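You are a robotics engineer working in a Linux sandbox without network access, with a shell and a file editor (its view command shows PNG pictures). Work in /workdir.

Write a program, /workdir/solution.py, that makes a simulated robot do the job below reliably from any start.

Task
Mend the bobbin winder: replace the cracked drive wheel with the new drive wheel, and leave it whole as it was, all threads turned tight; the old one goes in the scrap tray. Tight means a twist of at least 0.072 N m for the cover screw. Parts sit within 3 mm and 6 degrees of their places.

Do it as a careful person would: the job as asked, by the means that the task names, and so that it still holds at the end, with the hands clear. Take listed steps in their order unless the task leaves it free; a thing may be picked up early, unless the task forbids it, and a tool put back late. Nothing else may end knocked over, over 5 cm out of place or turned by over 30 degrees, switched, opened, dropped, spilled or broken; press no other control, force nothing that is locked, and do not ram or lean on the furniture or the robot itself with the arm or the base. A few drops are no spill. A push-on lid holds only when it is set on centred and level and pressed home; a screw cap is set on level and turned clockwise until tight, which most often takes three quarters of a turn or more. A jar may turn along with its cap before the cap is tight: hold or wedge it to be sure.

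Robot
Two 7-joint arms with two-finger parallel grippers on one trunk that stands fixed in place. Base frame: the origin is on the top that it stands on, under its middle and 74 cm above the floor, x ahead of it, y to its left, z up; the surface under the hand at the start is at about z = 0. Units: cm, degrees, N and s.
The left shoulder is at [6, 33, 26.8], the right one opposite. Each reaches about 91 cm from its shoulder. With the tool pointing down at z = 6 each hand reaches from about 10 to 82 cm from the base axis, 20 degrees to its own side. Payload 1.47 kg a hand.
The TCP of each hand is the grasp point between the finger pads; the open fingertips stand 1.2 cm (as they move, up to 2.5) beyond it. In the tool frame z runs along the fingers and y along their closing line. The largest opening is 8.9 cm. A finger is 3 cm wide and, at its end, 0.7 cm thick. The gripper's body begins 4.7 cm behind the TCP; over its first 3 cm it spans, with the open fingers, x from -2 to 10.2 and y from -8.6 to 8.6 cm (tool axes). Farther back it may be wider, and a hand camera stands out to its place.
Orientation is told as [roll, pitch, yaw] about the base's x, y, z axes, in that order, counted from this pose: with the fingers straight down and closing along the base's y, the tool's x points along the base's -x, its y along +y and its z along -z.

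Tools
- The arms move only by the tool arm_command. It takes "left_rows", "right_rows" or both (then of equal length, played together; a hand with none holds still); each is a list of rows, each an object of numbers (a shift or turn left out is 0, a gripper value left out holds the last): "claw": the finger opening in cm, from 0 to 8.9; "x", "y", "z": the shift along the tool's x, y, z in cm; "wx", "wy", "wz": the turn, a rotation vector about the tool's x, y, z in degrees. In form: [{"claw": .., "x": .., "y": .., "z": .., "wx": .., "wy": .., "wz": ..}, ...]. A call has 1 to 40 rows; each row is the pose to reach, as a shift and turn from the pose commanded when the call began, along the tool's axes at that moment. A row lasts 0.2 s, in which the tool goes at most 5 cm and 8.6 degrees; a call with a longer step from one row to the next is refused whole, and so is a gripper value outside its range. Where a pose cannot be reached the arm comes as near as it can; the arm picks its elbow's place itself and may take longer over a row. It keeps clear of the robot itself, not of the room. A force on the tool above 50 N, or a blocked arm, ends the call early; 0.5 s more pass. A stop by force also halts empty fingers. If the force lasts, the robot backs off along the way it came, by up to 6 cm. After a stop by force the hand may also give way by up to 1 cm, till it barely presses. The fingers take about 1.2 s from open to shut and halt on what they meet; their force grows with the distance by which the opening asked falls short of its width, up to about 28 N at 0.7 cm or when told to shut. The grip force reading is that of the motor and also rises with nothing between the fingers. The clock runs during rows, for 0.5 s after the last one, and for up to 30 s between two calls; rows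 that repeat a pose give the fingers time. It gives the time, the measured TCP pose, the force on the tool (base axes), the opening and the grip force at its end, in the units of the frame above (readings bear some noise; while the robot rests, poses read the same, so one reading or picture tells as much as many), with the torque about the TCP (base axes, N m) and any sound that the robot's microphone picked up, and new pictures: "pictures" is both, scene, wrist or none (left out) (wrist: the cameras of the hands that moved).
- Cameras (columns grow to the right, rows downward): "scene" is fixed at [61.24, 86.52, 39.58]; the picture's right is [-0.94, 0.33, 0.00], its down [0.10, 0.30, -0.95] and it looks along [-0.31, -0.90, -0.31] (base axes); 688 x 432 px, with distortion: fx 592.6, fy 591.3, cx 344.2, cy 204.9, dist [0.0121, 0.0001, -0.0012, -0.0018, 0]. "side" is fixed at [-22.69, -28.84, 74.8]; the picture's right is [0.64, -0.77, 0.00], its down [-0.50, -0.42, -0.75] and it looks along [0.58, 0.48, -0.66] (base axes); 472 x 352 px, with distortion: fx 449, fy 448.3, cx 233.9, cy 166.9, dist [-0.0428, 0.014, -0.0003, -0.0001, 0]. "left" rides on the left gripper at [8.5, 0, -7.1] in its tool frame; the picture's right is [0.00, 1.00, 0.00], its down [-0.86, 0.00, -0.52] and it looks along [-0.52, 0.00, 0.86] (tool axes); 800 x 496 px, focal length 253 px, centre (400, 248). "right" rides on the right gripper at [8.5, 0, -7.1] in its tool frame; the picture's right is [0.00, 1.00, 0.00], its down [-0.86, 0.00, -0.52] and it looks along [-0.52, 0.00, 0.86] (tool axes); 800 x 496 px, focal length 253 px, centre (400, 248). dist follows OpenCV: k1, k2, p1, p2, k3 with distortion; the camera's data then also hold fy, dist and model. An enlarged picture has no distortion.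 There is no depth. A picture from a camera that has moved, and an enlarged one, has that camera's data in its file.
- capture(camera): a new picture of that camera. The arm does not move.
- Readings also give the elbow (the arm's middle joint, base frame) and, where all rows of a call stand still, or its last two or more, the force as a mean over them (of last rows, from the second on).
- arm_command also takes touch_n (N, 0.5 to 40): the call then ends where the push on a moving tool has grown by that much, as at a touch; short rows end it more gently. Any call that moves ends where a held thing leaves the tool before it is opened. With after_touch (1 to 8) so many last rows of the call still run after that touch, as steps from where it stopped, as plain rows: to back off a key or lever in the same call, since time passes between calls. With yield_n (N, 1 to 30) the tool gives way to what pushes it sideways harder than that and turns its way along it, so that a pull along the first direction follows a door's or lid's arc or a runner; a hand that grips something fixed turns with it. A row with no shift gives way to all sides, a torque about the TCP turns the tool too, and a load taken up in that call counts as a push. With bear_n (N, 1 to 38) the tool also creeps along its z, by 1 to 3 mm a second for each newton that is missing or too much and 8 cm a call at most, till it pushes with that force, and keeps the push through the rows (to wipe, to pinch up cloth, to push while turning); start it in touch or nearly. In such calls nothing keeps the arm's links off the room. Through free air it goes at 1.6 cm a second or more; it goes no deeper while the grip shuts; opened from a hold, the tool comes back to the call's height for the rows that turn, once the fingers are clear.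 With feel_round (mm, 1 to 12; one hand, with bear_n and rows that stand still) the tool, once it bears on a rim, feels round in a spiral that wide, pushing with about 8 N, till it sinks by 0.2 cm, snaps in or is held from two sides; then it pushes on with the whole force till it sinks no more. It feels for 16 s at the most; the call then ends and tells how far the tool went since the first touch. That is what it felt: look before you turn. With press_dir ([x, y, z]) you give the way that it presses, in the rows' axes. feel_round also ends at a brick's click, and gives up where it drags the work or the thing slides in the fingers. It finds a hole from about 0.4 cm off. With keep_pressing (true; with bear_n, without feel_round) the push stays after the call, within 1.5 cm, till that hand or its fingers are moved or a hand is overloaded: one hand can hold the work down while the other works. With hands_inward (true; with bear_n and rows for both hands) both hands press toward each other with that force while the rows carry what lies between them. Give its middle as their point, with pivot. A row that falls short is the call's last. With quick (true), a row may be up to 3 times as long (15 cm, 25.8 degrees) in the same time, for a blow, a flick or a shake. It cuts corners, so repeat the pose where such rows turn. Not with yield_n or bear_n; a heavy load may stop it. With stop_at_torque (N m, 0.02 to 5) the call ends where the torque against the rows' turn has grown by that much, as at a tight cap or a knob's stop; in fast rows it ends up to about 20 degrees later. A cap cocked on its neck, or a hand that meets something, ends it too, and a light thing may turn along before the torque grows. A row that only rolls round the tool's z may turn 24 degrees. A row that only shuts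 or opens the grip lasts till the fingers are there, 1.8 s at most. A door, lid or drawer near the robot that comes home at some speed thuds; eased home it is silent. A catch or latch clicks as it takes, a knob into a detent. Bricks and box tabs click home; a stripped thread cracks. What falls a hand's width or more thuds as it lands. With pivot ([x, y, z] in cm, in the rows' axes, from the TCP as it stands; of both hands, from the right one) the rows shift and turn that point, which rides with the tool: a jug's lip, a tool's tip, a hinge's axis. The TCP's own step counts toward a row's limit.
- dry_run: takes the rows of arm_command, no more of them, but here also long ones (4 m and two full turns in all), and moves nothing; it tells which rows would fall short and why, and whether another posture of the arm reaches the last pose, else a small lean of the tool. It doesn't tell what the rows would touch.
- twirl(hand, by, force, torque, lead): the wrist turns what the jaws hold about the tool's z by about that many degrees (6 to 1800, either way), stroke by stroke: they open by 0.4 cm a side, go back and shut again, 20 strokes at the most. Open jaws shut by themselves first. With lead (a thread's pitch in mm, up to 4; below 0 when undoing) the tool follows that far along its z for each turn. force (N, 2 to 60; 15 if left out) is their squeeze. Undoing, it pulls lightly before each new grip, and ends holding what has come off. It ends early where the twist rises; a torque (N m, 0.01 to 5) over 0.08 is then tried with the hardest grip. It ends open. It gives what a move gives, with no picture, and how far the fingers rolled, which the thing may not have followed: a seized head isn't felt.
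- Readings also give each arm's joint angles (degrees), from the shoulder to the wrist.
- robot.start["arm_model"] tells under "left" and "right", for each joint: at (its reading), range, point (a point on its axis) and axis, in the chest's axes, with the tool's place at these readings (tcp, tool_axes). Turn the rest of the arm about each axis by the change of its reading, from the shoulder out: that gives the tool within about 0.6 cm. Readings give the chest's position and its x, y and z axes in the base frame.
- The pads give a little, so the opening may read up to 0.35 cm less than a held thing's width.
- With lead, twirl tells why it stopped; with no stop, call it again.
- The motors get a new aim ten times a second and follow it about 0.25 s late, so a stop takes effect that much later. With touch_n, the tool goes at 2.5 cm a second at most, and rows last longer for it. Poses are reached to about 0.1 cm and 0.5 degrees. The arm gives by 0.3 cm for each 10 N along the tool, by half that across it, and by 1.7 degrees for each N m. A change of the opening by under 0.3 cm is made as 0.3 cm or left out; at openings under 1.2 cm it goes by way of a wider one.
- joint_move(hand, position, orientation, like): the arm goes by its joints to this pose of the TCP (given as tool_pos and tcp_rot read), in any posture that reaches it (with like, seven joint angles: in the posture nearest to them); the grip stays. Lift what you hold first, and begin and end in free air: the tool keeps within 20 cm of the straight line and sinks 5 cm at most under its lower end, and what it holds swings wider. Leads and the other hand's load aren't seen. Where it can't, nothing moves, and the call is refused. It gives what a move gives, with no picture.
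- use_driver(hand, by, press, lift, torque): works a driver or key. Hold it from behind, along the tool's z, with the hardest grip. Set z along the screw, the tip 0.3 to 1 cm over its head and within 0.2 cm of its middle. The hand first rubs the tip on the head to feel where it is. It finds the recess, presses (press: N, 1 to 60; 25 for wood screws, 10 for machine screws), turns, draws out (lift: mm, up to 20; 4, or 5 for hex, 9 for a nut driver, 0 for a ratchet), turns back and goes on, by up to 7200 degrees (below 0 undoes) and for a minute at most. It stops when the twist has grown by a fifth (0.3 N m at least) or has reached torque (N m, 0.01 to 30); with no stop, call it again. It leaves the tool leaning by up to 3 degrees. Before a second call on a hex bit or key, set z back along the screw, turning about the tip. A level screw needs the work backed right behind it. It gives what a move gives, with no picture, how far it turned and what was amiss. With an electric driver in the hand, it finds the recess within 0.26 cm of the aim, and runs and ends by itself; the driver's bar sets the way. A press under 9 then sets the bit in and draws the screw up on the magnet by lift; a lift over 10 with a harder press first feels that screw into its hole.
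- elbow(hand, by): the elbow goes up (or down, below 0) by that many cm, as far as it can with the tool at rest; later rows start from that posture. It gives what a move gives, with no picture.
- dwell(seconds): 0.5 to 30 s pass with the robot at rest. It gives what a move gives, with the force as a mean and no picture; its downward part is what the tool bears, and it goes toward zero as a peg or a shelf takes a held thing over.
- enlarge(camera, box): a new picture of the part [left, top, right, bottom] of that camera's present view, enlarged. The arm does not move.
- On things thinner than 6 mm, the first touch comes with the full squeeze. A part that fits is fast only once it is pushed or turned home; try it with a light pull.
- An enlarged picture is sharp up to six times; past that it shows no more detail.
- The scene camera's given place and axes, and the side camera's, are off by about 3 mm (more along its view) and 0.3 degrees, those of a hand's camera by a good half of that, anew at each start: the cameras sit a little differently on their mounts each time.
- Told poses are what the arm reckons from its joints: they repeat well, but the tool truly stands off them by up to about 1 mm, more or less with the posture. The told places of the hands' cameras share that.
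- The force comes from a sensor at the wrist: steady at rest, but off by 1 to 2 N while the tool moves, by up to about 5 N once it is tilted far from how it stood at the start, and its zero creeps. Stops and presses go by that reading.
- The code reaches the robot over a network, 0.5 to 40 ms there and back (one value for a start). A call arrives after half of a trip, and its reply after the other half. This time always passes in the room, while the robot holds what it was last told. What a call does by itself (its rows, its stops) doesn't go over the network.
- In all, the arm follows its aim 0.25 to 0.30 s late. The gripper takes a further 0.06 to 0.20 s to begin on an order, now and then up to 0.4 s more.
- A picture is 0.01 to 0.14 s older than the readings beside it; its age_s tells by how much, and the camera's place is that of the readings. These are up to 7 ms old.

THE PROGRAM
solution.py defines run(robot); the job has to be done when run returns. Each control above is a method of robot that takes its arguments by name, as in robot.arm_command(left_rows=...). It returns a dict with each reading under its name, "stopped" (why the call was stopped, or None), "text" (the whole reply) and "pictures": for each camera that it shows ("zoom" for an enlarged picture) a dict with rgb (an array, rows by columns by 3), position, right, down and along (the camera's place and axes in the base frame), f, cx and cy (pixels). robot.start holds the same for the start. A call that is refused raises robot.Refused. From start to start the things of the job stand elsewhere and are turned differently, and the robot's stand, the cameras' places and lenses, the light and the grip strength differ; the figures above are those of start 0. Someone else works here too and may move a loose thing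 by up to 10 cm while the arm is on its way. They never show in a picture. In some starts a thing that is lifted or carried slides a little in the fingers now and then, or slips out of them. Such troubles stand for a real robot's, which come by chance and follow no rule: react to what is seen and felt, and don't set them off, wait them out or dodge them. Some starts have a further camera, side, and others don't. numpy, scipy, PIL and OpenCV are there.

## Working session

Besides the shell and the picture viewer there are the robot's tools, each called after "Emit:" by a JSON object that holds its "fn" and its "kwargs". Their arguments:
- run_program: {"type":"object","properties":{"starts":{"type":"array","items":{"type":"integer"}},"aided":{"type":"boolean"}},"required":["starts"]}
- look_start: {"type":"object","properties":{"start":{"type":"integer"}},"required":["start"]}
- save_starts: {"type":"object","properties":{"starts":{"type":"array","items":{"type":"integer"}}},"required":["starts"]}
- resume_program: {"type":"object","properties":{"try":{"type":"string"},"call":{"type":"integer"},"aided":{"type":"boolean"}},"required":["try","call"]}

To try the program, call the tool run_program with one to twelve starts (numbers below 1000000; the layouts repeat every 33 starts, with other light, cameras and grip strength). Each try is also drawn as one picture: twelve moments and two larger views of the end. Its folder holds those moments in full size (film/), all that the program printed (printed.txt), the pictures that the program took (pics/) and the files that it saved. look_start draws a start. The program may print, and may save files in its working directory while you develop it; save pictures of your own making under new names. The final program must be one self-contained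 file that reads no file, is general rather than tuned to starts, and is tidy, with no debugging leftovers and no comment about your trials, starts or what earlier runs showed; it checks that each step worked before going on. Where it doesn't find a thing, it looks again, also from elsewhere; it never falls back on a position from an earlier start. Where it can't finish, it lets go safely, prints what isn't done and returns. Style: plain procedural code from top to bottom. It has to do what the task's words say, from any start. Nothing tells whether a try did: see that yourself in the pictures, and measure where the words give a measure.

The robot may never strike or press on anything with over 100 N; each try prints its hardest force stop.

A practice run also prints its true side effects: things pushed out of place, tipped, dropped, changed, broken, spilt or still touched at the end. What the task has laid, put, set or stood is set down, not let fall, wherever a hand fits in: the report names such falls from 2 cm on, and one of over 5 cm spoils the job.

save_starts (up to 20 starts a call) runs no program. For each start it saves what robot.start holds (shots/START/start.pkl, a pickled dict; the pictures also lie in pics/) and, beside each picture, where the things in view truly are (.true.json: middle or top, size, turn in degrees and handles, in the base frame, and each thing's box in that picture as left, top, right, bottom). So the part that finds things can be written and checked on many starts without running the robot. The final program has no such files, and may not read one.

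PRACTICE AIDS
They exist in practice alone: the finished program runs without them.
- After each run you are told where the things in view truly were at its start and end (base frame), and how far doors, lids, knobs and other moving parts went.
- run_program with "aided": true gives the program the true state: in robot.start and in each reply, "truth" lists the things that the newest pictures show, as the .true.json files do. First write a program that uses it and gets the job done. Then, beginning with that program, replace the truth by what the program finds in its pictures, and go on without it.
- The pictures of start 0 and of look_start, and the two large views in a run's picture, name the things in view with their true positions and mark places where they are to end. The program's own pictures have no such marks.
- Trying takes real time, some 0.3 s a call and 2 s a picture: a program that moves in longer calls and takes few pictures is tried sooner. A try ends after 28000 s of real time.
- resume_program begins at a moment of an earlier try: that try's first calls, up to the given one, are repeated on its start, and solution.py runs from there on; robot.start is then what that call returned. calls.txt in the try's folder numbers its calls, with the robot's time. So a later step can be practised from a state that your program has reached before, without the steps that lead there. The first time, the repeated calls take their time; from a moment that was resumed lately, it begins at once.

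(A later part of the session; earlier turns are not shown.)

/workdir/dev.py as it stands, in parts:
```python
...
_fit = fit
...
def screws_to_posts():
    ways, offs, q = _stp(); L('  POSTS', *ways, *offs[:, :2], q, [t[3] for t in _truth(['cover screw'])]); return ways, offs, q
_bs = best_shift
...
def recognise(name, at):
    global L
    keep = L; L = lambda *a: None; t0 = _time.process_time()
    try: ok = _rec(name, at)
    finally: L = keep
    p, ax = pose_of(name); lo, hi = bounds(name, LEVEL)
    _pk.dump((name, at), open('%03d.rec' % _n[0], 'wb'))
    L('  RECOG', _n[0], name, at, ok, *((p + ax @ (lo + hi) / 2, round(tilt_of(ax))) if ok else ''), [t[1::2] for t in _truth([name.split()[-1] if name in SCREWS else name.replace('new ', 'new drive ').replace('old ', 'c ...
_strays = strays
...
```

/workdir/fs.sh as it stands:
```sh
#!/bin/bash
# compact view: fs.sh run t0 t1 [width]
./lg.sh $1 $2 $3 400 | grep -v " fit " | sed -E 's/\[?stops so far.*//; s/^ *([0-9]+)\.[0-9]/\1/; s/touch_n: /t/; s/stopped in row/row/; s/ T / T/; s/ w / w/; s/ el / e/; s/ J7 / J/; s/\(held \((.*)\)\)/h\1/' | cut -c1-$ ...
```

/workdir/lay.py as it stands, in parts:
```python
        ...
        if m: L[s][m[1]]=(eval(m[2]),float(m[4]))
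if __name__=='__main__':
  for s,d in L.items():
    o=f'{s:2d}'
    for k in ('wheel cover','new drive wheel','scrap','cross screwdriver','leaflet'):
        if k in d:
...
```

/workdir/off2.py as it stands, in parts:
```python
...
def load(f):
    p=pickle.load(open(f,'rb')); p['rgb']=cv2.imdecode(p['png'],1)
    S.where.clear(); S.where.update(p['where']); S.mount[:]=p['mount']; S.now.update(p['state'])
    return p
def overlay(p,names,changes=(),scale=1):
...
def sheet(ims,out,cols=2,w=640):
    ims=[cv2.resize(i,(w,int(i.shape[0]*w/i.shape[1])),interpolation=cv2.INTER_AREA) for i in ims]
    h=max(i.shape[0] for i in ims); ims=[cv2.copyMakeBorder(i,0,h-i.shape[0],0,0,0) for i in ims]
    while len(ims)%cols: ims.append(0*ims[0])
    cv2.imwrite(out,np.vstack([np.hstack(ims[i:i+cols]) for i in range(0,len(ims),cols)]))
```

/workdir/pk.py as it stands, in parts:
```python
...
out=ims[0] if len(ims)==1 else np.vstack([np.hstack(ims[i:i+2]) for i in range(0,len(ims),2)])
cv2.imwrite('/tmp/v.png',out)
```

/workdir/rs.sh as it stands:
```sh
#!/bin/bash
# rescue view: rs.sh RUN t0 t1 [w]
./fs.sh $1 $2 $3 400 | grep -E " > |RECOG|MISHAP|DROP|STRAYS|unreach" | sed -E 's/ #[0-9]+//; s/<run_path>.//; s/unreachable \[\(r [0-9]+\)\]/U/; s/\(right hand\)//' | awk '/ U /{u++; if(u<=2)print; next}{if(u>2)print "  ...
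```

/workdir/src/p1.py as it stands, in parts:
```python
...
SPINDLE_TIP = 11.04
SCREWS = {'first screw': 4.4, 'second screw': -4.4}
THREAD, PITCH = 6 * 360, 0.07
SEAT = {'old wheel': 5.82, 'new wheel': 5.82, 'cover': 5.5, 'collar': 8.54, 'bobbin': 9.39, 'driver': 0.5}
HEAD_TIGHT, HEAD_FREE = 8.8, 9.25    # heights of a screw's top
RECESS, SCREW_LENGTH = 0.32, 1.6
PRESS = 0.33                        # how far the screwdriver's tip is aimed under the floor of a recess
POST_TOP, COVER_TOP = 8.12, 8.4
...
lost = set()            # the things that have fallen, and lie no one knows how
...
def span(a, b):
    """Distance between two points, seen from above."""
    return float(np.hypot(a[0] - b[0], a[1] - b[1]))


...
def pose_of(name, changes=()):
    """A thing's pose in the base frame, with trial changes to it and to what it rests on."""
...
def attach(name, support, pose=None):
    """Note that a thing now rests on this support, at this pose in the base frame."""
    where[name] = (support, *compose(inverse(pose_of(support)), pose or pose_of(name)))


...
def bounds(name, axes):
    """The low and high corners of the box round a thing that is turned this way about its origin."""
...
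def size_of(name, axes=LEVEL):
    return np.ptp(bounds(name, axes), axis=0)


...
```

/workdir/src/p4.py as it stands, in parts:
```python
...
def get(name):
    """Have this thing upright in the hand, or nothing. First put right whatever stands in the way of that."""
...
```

```bash
cd /workdir && for s in 80 83 78; do t=$(grep "STEP driver" runs/050_start$s/log.txt | head -1 | awk '{print int($1)}'); echo "== $s"; ./rs.sh 050_start$s $t 2000 140 | head -32; done
```

```text
== 80
177 > take driver 
191 DROP driver 4
192 MISHAP Mishap: the driver slipped out of the fingers
195 > take driver 
195 STRAYS 035_wide driver 1 [32.85 -21.94 0. ] cpu 1.1
195 RECOG 36 driver [32.85 -21.94 0. ] False [([32.3 -22.0 1.2] 83)] cpu 0.5
195 > hunt driver 
198 STRAYS 037_wide driver 2 [32.68 -21.96 0. ] [47.38 -13.8 0. ] cpu 1.1
198 RECOG 38 driver [32.68 -21.96 0. ] False [([32.3 -22.0 1.2] 83)] cpu 0.6
198 RECOG 39 driver [47.38 -13.8 0. ] False [([32.3 -22.0 1.2] 83)] cpu 0.5
202 STRAYS 040_wide driver 3 [32.46 -21.66 0. ] [15.94 23.65 0. ] [19.56 46.04 5.5 ] cpu 1.1
202 RECOG 41 driver [32.46 -21.66 0. ] True [32.08 -22.08 1.26] 90 [([32.3 -22.0 1.2] 83)] cpu 0.5
202 > drag driver 
213 > take driver 
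213 STRAYS 043_wide driver 7 [34.56 -16.69 0. ] [30.73 -8.43 5.5 ] [22.64 -9.86 8.4 ] [20.09 -12.45 5.5 ] cpu 1.0
213 RECOG 44 driver [34.56 -16.69 0. ] False [([32.3 -19.9 1.2] 90)] cpu 0.4
213 RECOG 45 driver [30.73 -8.43 5.5 ] False [([32.3 -19.9 1.2] 90)] cpu 0.5
213 RECOG 46 driver [22.64 -9.86 8.4 ] False [([32.3 -19.9 1.2] 90)] cpu 0.3
213 RECOG 47 driver [20.09 -12.45 5.5 ] False [([32.3 -19.9 1.2] 90)] cpu 0.5
213 > hunt driver 
219 STRAYS 048_wide driver 4 [34.67 -16.81 0. ] [40.2 -6.25 0.4 ] [38.6 1.71 8.4 ] [5.37 29.56 0. ] cpu 1.1
219 RECOG 49 driver [34.67 -16.81 0. ] True [32.16 -19.84 1.26] 90 [([32.3 -19.9 1.2] 90)] cpu 0.4
219 > drag driver 
231 > take driver 
231 STRAYS 051_wide driver 5 [29.85 -10.55 5.5 ] [36.63 -13.41 0. ] [23.43 -8.62 8.4 ] [5.15 18.9 0. ] cpu 0.9
231 RECOG 52 driver [29.85 -10.55 5.5 ] False [([34.7 -16.1 1.2] 90)] cpu 0.5
231 RECOG 53 driver [36.63 -13.41 0. ] True [34.61 -16.19 1.26] 90 [([34.7 -16.1 1.2] 90)] cpu 0.5
231 > drag driver 
239 > take driver 
239 STRAYS 055_wide driver 1 [36.78 -13.64 0. ] cpu 1.0
239 RECOG 56 driver [36.78 -13.64 0. ] True [34.7 -16.16 1.26] 90 [([34.7 -16.1 1.2] 90)] cpu 0.6
239 > drag driver 
== 83
172 > take driver 
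186 DROP driver 5
188 MISHAP Mishap: the driver slipped out of the fingers
192 > take driver 
192 STRAYS 030_wide driver 3 [33.91 -10.7 0. ] [17.99 -23.15 5.5 ] [57.44 -15.73 0. ] cpu 1.2
192 RECOG 31 driver [33.91 -10.7 0. ] True [35.36 -13.21 1.26] 90 [([35.2 -13.1 1.2] 90)] cpu 0.5
201 > seat driver -90
201 U [37.62 -35.47 19.81] -151 (row 9: the arm would meet the robots body; short by 1.0 cm and 4.0 degrees; another post
205 > hunt stand -90
208 U [40.39 -29.19 12.33] -172 (row 4: joint 4 5 at its end (1 is at the shoulder); short by 1.4 cm and 12.0 degrees; no
213 > hunt stand -90
220 U [40.15 -24.66 12.33] -152 (row 7: joint 4 5 at its end (1 is at the shoulder); short by 1.4 cm and 20.0 degrees; no
222 > hunt stand -90
230 U [41.15 -28.43 12.33] -172 (row 6: the arm would meet the robots body; short by 0.6 cm and 7.0 degrees; no clear pos
234 > hunt stand -90
241 U [40.15 -24.28 12.33] -152 (row 7: joint 4 5 at its end (1 is at the shoulder); short by 1.3 cm and 19.0 degrees; no
245 > hunt stand -90
255 MISHAP Mishap: cannot get a good look at the stand
257 > seat driver -90
257 U [41.3 -28.47 12.33] -152 (row 5: the arm would meet the robots body; short by 1.3 cm and 15.0 degrees; another pos
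260 > hunt stand -90
266 U [40.15 -24.28 12.33] -152 (row 7: joint 4 5 at its end (1 is at the shoulder); short by 1.3 cm and 19.0 degrees; no
266 U [34.42 -31.29 19.81] -132 (row 5: joint 4 at its end (1 is at the shoulder); short by 0.9 cm and 11.0 degrees; anoth
272 > hunt stand -90
282 U [41.3 -28.47 12.33] -152 (row 6: the arm would meet the robots body; short by 1.8 cm and 21.0 degrees; another pos
284 > hunt stand -90
290 U [39.77 -23.9 12.33] -152 (row 6: the arm would meet the robots body; short by 0.8 cm and 11.0 degrees; no clear po
290 U [34.04 -30.91 19.81] -132 (row 5: the arm would meet the robots body; short by 1.5 cm and 18.0 degrees; another pos
== 78
224 > take driver 
239 DROP driver 4
242 MISHAP Mishap: the driver slipped out of the fingers
245 > take driver 
245 STRAYS 054_wide driver 3 [38.85 -12.79 5.5 ] [43.36 3.94 0.4 ] [41.67 10.07 8.4 ] cpu 1.2
245 RECOG 55 driver [38.85 -12.79 5.5 ] False [([39.7 -14.4 6.7] 90)] cpu 0.5
245 RECOG 56 driver [43.36 3.94 0.4 ] False [([39.7 -14.4 6.7] 90)] cpu 0.5
245 RECOG 57 driver [41.67 10.07 8.4 ] False [([39.7 -14.4 6.7] 90)] cpu 0.5
245 > hunt driver 
249 STRAYS 058_wide driver 4 [38.18 -12. 5.5 ] [48.56 0.96 0.4 ] [43.23 9.23 8.4 ] [5.63 31.49 0. ] cpu 1.0
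249 RECOG 59 driver [38.18 -12. 5.5 ] False [([39.7 -14.4 6.7] 90)] cpu 0.5
249 RECOG 60 driver [48.56 0.96 0.4 ] False [([39.7 -14.4 6.7] 90)] cpu 0.5
249 RECOG 61 driver [43.23 9.23 8.4 ] False [([39.7 -14.4 6.7] 90)] cpu 0.5
249 RECOG 62 driver [5.63 31.49 0. ] False [([39.7 -14.4 6.7] 90)] cpu 0.4
253 STRAYS 063_wide driver 4 [38.64 -12.73 5.5 ] [56.09 -3.51 0.4 ] [62.67 -2.14 8.4 ] [24.65 38.92 0.4 ] cpu 1.0
253 RECOG 64 driver [38.64 -12.73 5.5 ] False [([39.7 -14.4 6.7] 90)] cpu 0.4
253 RECOG 65 driver [56.09 -3.51 0.4 ] False [([39.7 -14.4 6.7] 90)] cpu 0.5
253 RECOG 66 driver [62.67 -2.14 8.4 ] False [([39.7 -14.4 6.7] 90)] cpu 0.5
253 RECOG 67 driver [24.65 38.92 0.4 ] False [([39.7 -14.4 6.7] 90)] cpu 0.5
259 STRAYS 068_wide driver 6 [38.35 -12.76 5.5 ] [47.23 1.27 0. ] [48.46 1. 0.4 ] [55.26 2.27 8.4 ] cpu 1.1
259 RECOG 69 driver [38.35 -12.76 5.5 ] False [([39.7 -14.4 6.7] 90)] cpu 0.5
259 RECOG 70 driver [47.23 1.27 0. ] False [([39.7 -14.4 6.7] 90)] cpu 0.5
259 RECOG 71 driver [48.46 1. 0.4 ] False [([39.7 -14.4 6.7] 90)] cpu 0.4
259 RECOG 72 driver [55.26 2.27 8.4 ] False [([39.7 -14.4 6.7] 90)] cpu 0.5
264 STRAYS 073_wide driver 5 [38.36 -11.43 5.5 ] [53.82 -2.22 0.4 ] [52.63 3.68 8.4 ] [14.41 45.37 0.4 ] cpu 1.3
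264 RECOG 74 driver [38.36 -11.43 5.5 ] True [39.76 -14.57 6.76] 90 [([39.7 -14.4 6.7] 90)] cpu 0.5
264 > drag driver 
277 > take driver 
277 STRAYS 076_wide driver 4 [37.58 -10.67 5.5 ] [33.31 -12.78 8.4 ] [53.61 -30.43 0. ] [39.59 7.11 0. ] cpu 0.9
277 RECOG 77 driver [37.58 -10.67 5.5 ] False [([39.2 -13.5 6.7] 90)] cpu 0.6
277 RECOG 78 driver [33.31 -12.78 8.4 ] False [([39.2 -13.5 6.7] 90)] cpu 0.5
277 RECOG 79 driver [53.61 -30.43 0. ] False [([39.2 -13.5 6.7] 90)] cpu 0.4
```

```bash
cd /workdir && cat > rec.py <<'E'
"""offline test of recognise: python3 rec.py GLOB [name]"""
from off2 import *
import multiprocessing as mp, time
KEY={'new wheel':'new drive','old wheel':'cracked','first screw':'cover screw','second screw':'cover screw','cover':'wheel cover','collar':'collar','driver':'screwdriver'}
def tr(p,name): return [t for t in p.get('truth') or [] if 'centre' in t and (t['name']=='bobbin' if name=='bobbin' else KEY[name] in t['name'])]
def one(f):
    cv2.setNumThreads(1)
    name,at=pickle.load(open(f,'rb')); p=load(glob.glob(f[:-4]+'_*.pkl')[0]); S.lost.clear(); S.lost.add(name)
    S.zoom=lambda *a:p; sh=[]; _fit=S.fit
    def fit(*a,**k):
        c,s=_fit(*a,**k); sh.append((s['all'],S.pose_of(name,c))); return c,s
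    S.fit=fit; t0=time.process_time(); ok=S.recognise(name,at); S.fit=_fit; t0=time.process_time()-t0
    best=max(sh,key=lambda h:h[0])
    if not ok: S.attach(name,'table',best[1])
    q,ax=S.pose_of(name); lo,hi=S.bounds(name,S.LEVEL); c=q+ax@(lo+hi)/2
    ts=tr(p,name); near=min([S.span(t['centre'],at) for t in ts]+[99]); err=min([np.linalg.norm(t['centre']-c) for t in ts]+[99])
    im=overlay(p,[name]); cv2.putText(im,'%s %.2f'%(f[5:-4],best[0]),(5,25),0,.9,(0,255,255),2)
    return f,name,at,bool(ok),best[0],near,err,im,t0
if __name__=='__main__':
    fs=[f for f in sorted(glob.glob('runs/%s.rec'%sys.argv[1])) if len(sys.argv)<3 or sys.argv[2] in pickle.load(open(f,'rb'))[0]]
    R=mp.Pool(4).map(one,fs); ims=[]; n=dict(TP=0,FP=0,FN=0,TN=0)
    for f,name,at,ok,s,near,err,im,t in R:
        size=S.size_of(name).max(); k=('TP' if err<.6 else 'FP') if ok else ('FN' if near<max(size/3+.3,1) else 'TN'); n[k]+=1
        if k[0]=='F': print(k,f[5:-4],name,at,'%.2f near %.1f err %.1f'%(s,near,err)); ims.append(im)
    print(n,'cpu %.1f'%np.mean([r[-1] for r in R]),'TP shares',np.sort([r[4] for r in R if r[3] and r[6]<.6])[:8],'other',np.sort([r[4] for r in R if r[6]>.6])[-8:])
    if ims: sheet(ims[:12],'/tmp/v.png',3,480)
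E
nproc; python3 rec.py '050_*/*'
```

```text
2
FP 050_start78/011 bobbin [ 32.4  -21.89   0.  ] 0.98 near 99.0 err 99.0
FP 050_start78/019 bobbin [ 32.45 -21.94   0.  ] 0.96 near 99.0 err 99.0
FP 050_start78/026 collar [ 38.16 -30.37   0.  ] 0.68 near 99.0 err 99.0
FP 050_start78/031 new wheel [ 40.53 -10.46   5.5 ] 0.70 near 11.8 err 13.9
FN 050_start78/055 driver [ 38.85 -12.79   5.5 ] 0.40 near 1.8 err 4.6
FN 050_start78/059 driver [ 38.18 -12.     5.5 ] 0.57 near 2.8 err 1.7
FN 050_start78/064 driver [ 38.64 -12.73   5.5 ] 0.57 near 2.0 err 1.1
FN 050_start78/069 driver [ 38.35 -12.76   5.5 ] 0.48 near 2.1 err 6.0
FN 050_start78/077 driver [ 37.58 -10.67   5.5 ] 0.47 near 3.3 err 1.5
FN 050_start78/082 driver [ 38.47 -11.33   5.5 ] 0.60 near 2.3 err 3.3
FN 050_start78/087 driver [ 38.18 -11.8    5.5 ] 0.50 near 2.0 err 3.9
FN 050_start78/092 driver [ 38.27 -10.79   5.5 ] 0.45 near 2.9 err 4.8
FN 050_start78/097 driver [ 38.5  -11.07   5.5 ] 0.56 near 2.5 err 4.4
FN 050_start78/102 driver [ 38.27 -10.8    5.5 ] 0.39 near 2.9 err 5.7
FN 050_start78/105 driver [ 38.6  -11.26   5.5 ] 0.50 near 2.3 err 3.3
FN 050_start78/110 driver [ 38.18 -11.06   5.5 ] 0.43 near 2.6 err 5.3
FN 050_start78/114 driver [ 38.47 -11.01   5.5 ] 0.48 near 2.6 err 7.8
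FN 050_start78/117 driver [ 38.39 -11.02   5.5 ] 0.50 near 2.6 err 4.7
FN 050_start78/122 driver [ 38.41 -11.02   5.5 ] 0.64 near 2.6 err 4.5
FN 050_start78/127 driver [ 38.49 -11.32   5.5 ] 0.53 near 2.3 err 2.0
FN 050_start78/132 driver [ 38.26 -11.78   5.5 ] 0.47 near 2.0 err 4.8
FP 050_start78/137 driver [ 38.25 -10.76   5.5 ] 0.73 near 2.9 err 4.0
FN 050_start79/026 driver [ 33.26 -13.05   0.  ] 0.44 near 3.1 err 0.4
FN 050_start79/033 driver [ 27.84 -21.99   5.5 ] 0.42 near 4.3 err 9.2
FN 050_start79/036 driver [ 31.91 -17.89   0.  ] 0.73 near 2.7 err 4.1
FP 050_start79/037 driver [ 5.9  29.48  0.  ] 0.74 near 56.4 err 60.2
FP 050_start80/013 bobbin [27.15 15.6   0.  ] 0.69 near 19.7 err 20.8
FP 050_start80/021 collar [ 25.67 -19.6    0.  ] 0.93 near 99.0 err 99.0
FN 050_start80/036 driver [ 32.85 -21.94   0.  ] 0.74 near 0.6 err 0.8
FN 050_start80/038 driver [ 32.68 -21.96   0.  ] 0.75 near 0.4 err 0.6
FN 050_start80/044 driver [ 34.56 -16.69   0.  ] 0.54 near 3.9 err 7.8
FN 050_start80/114 driver [ 36.65 -14.09   0.  ] 0.52 near 2.3 err 1.9
FN 050_start80/119 driver [ 36.94 -13.59   0.  ] 0.57 near 2.8 err 3.0
FN 050_start80/124 driver [ 37.26 -13.65   0.  ] 0.60 near 3.0 err 1.9
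FN 050_start80/129 driver [ 36.71 -13.61   0.  ] 0.53 near 2.7 err 1.4
FP 050_start80/138 driver [ 36.88 -14.13   0.  ] 0.74 near 2.3 err 4.0
FP 050_start80/152 driver [ 37.97 -14.79   0.  ] 0.69 near 2.4 err 1.2
FN 050_start80/155 driver [ 39.35 -13.36   0.  ] 0.60 near 4.4 err 1.5
FN 050_start80/160 driver [ 39.25 -13.67   0.  ] 0.64 near 3.9 err 0.2
FN 050_start80/162 driver [ 39.31 -13.88   0.  ] 0.72 near 3.8 err 1.4
FN 050_start80/167 driver [ 39.34 -13.68   0.  ] 0.48 near 4.0 err 2.3
FN 050_start80/172 driver [ 39.57 -13.79   0.  ] 0.51 near 4.0 err 2.3
FP 050_start80/175 driver [ 84.15 -25.83   8.4 ] 0.66 near 48.1 err 50.4
{'TP': 37, 'FP': 11, 'FN': 32, 'TN': 104} cpu 0.6 TP shares [0.69 0.7  0.71 0.72 0.72 0.74 0.75 0.79] other [0.73 0.74 0.74 0.74 0.75 0.93 0.96 0.98]
```

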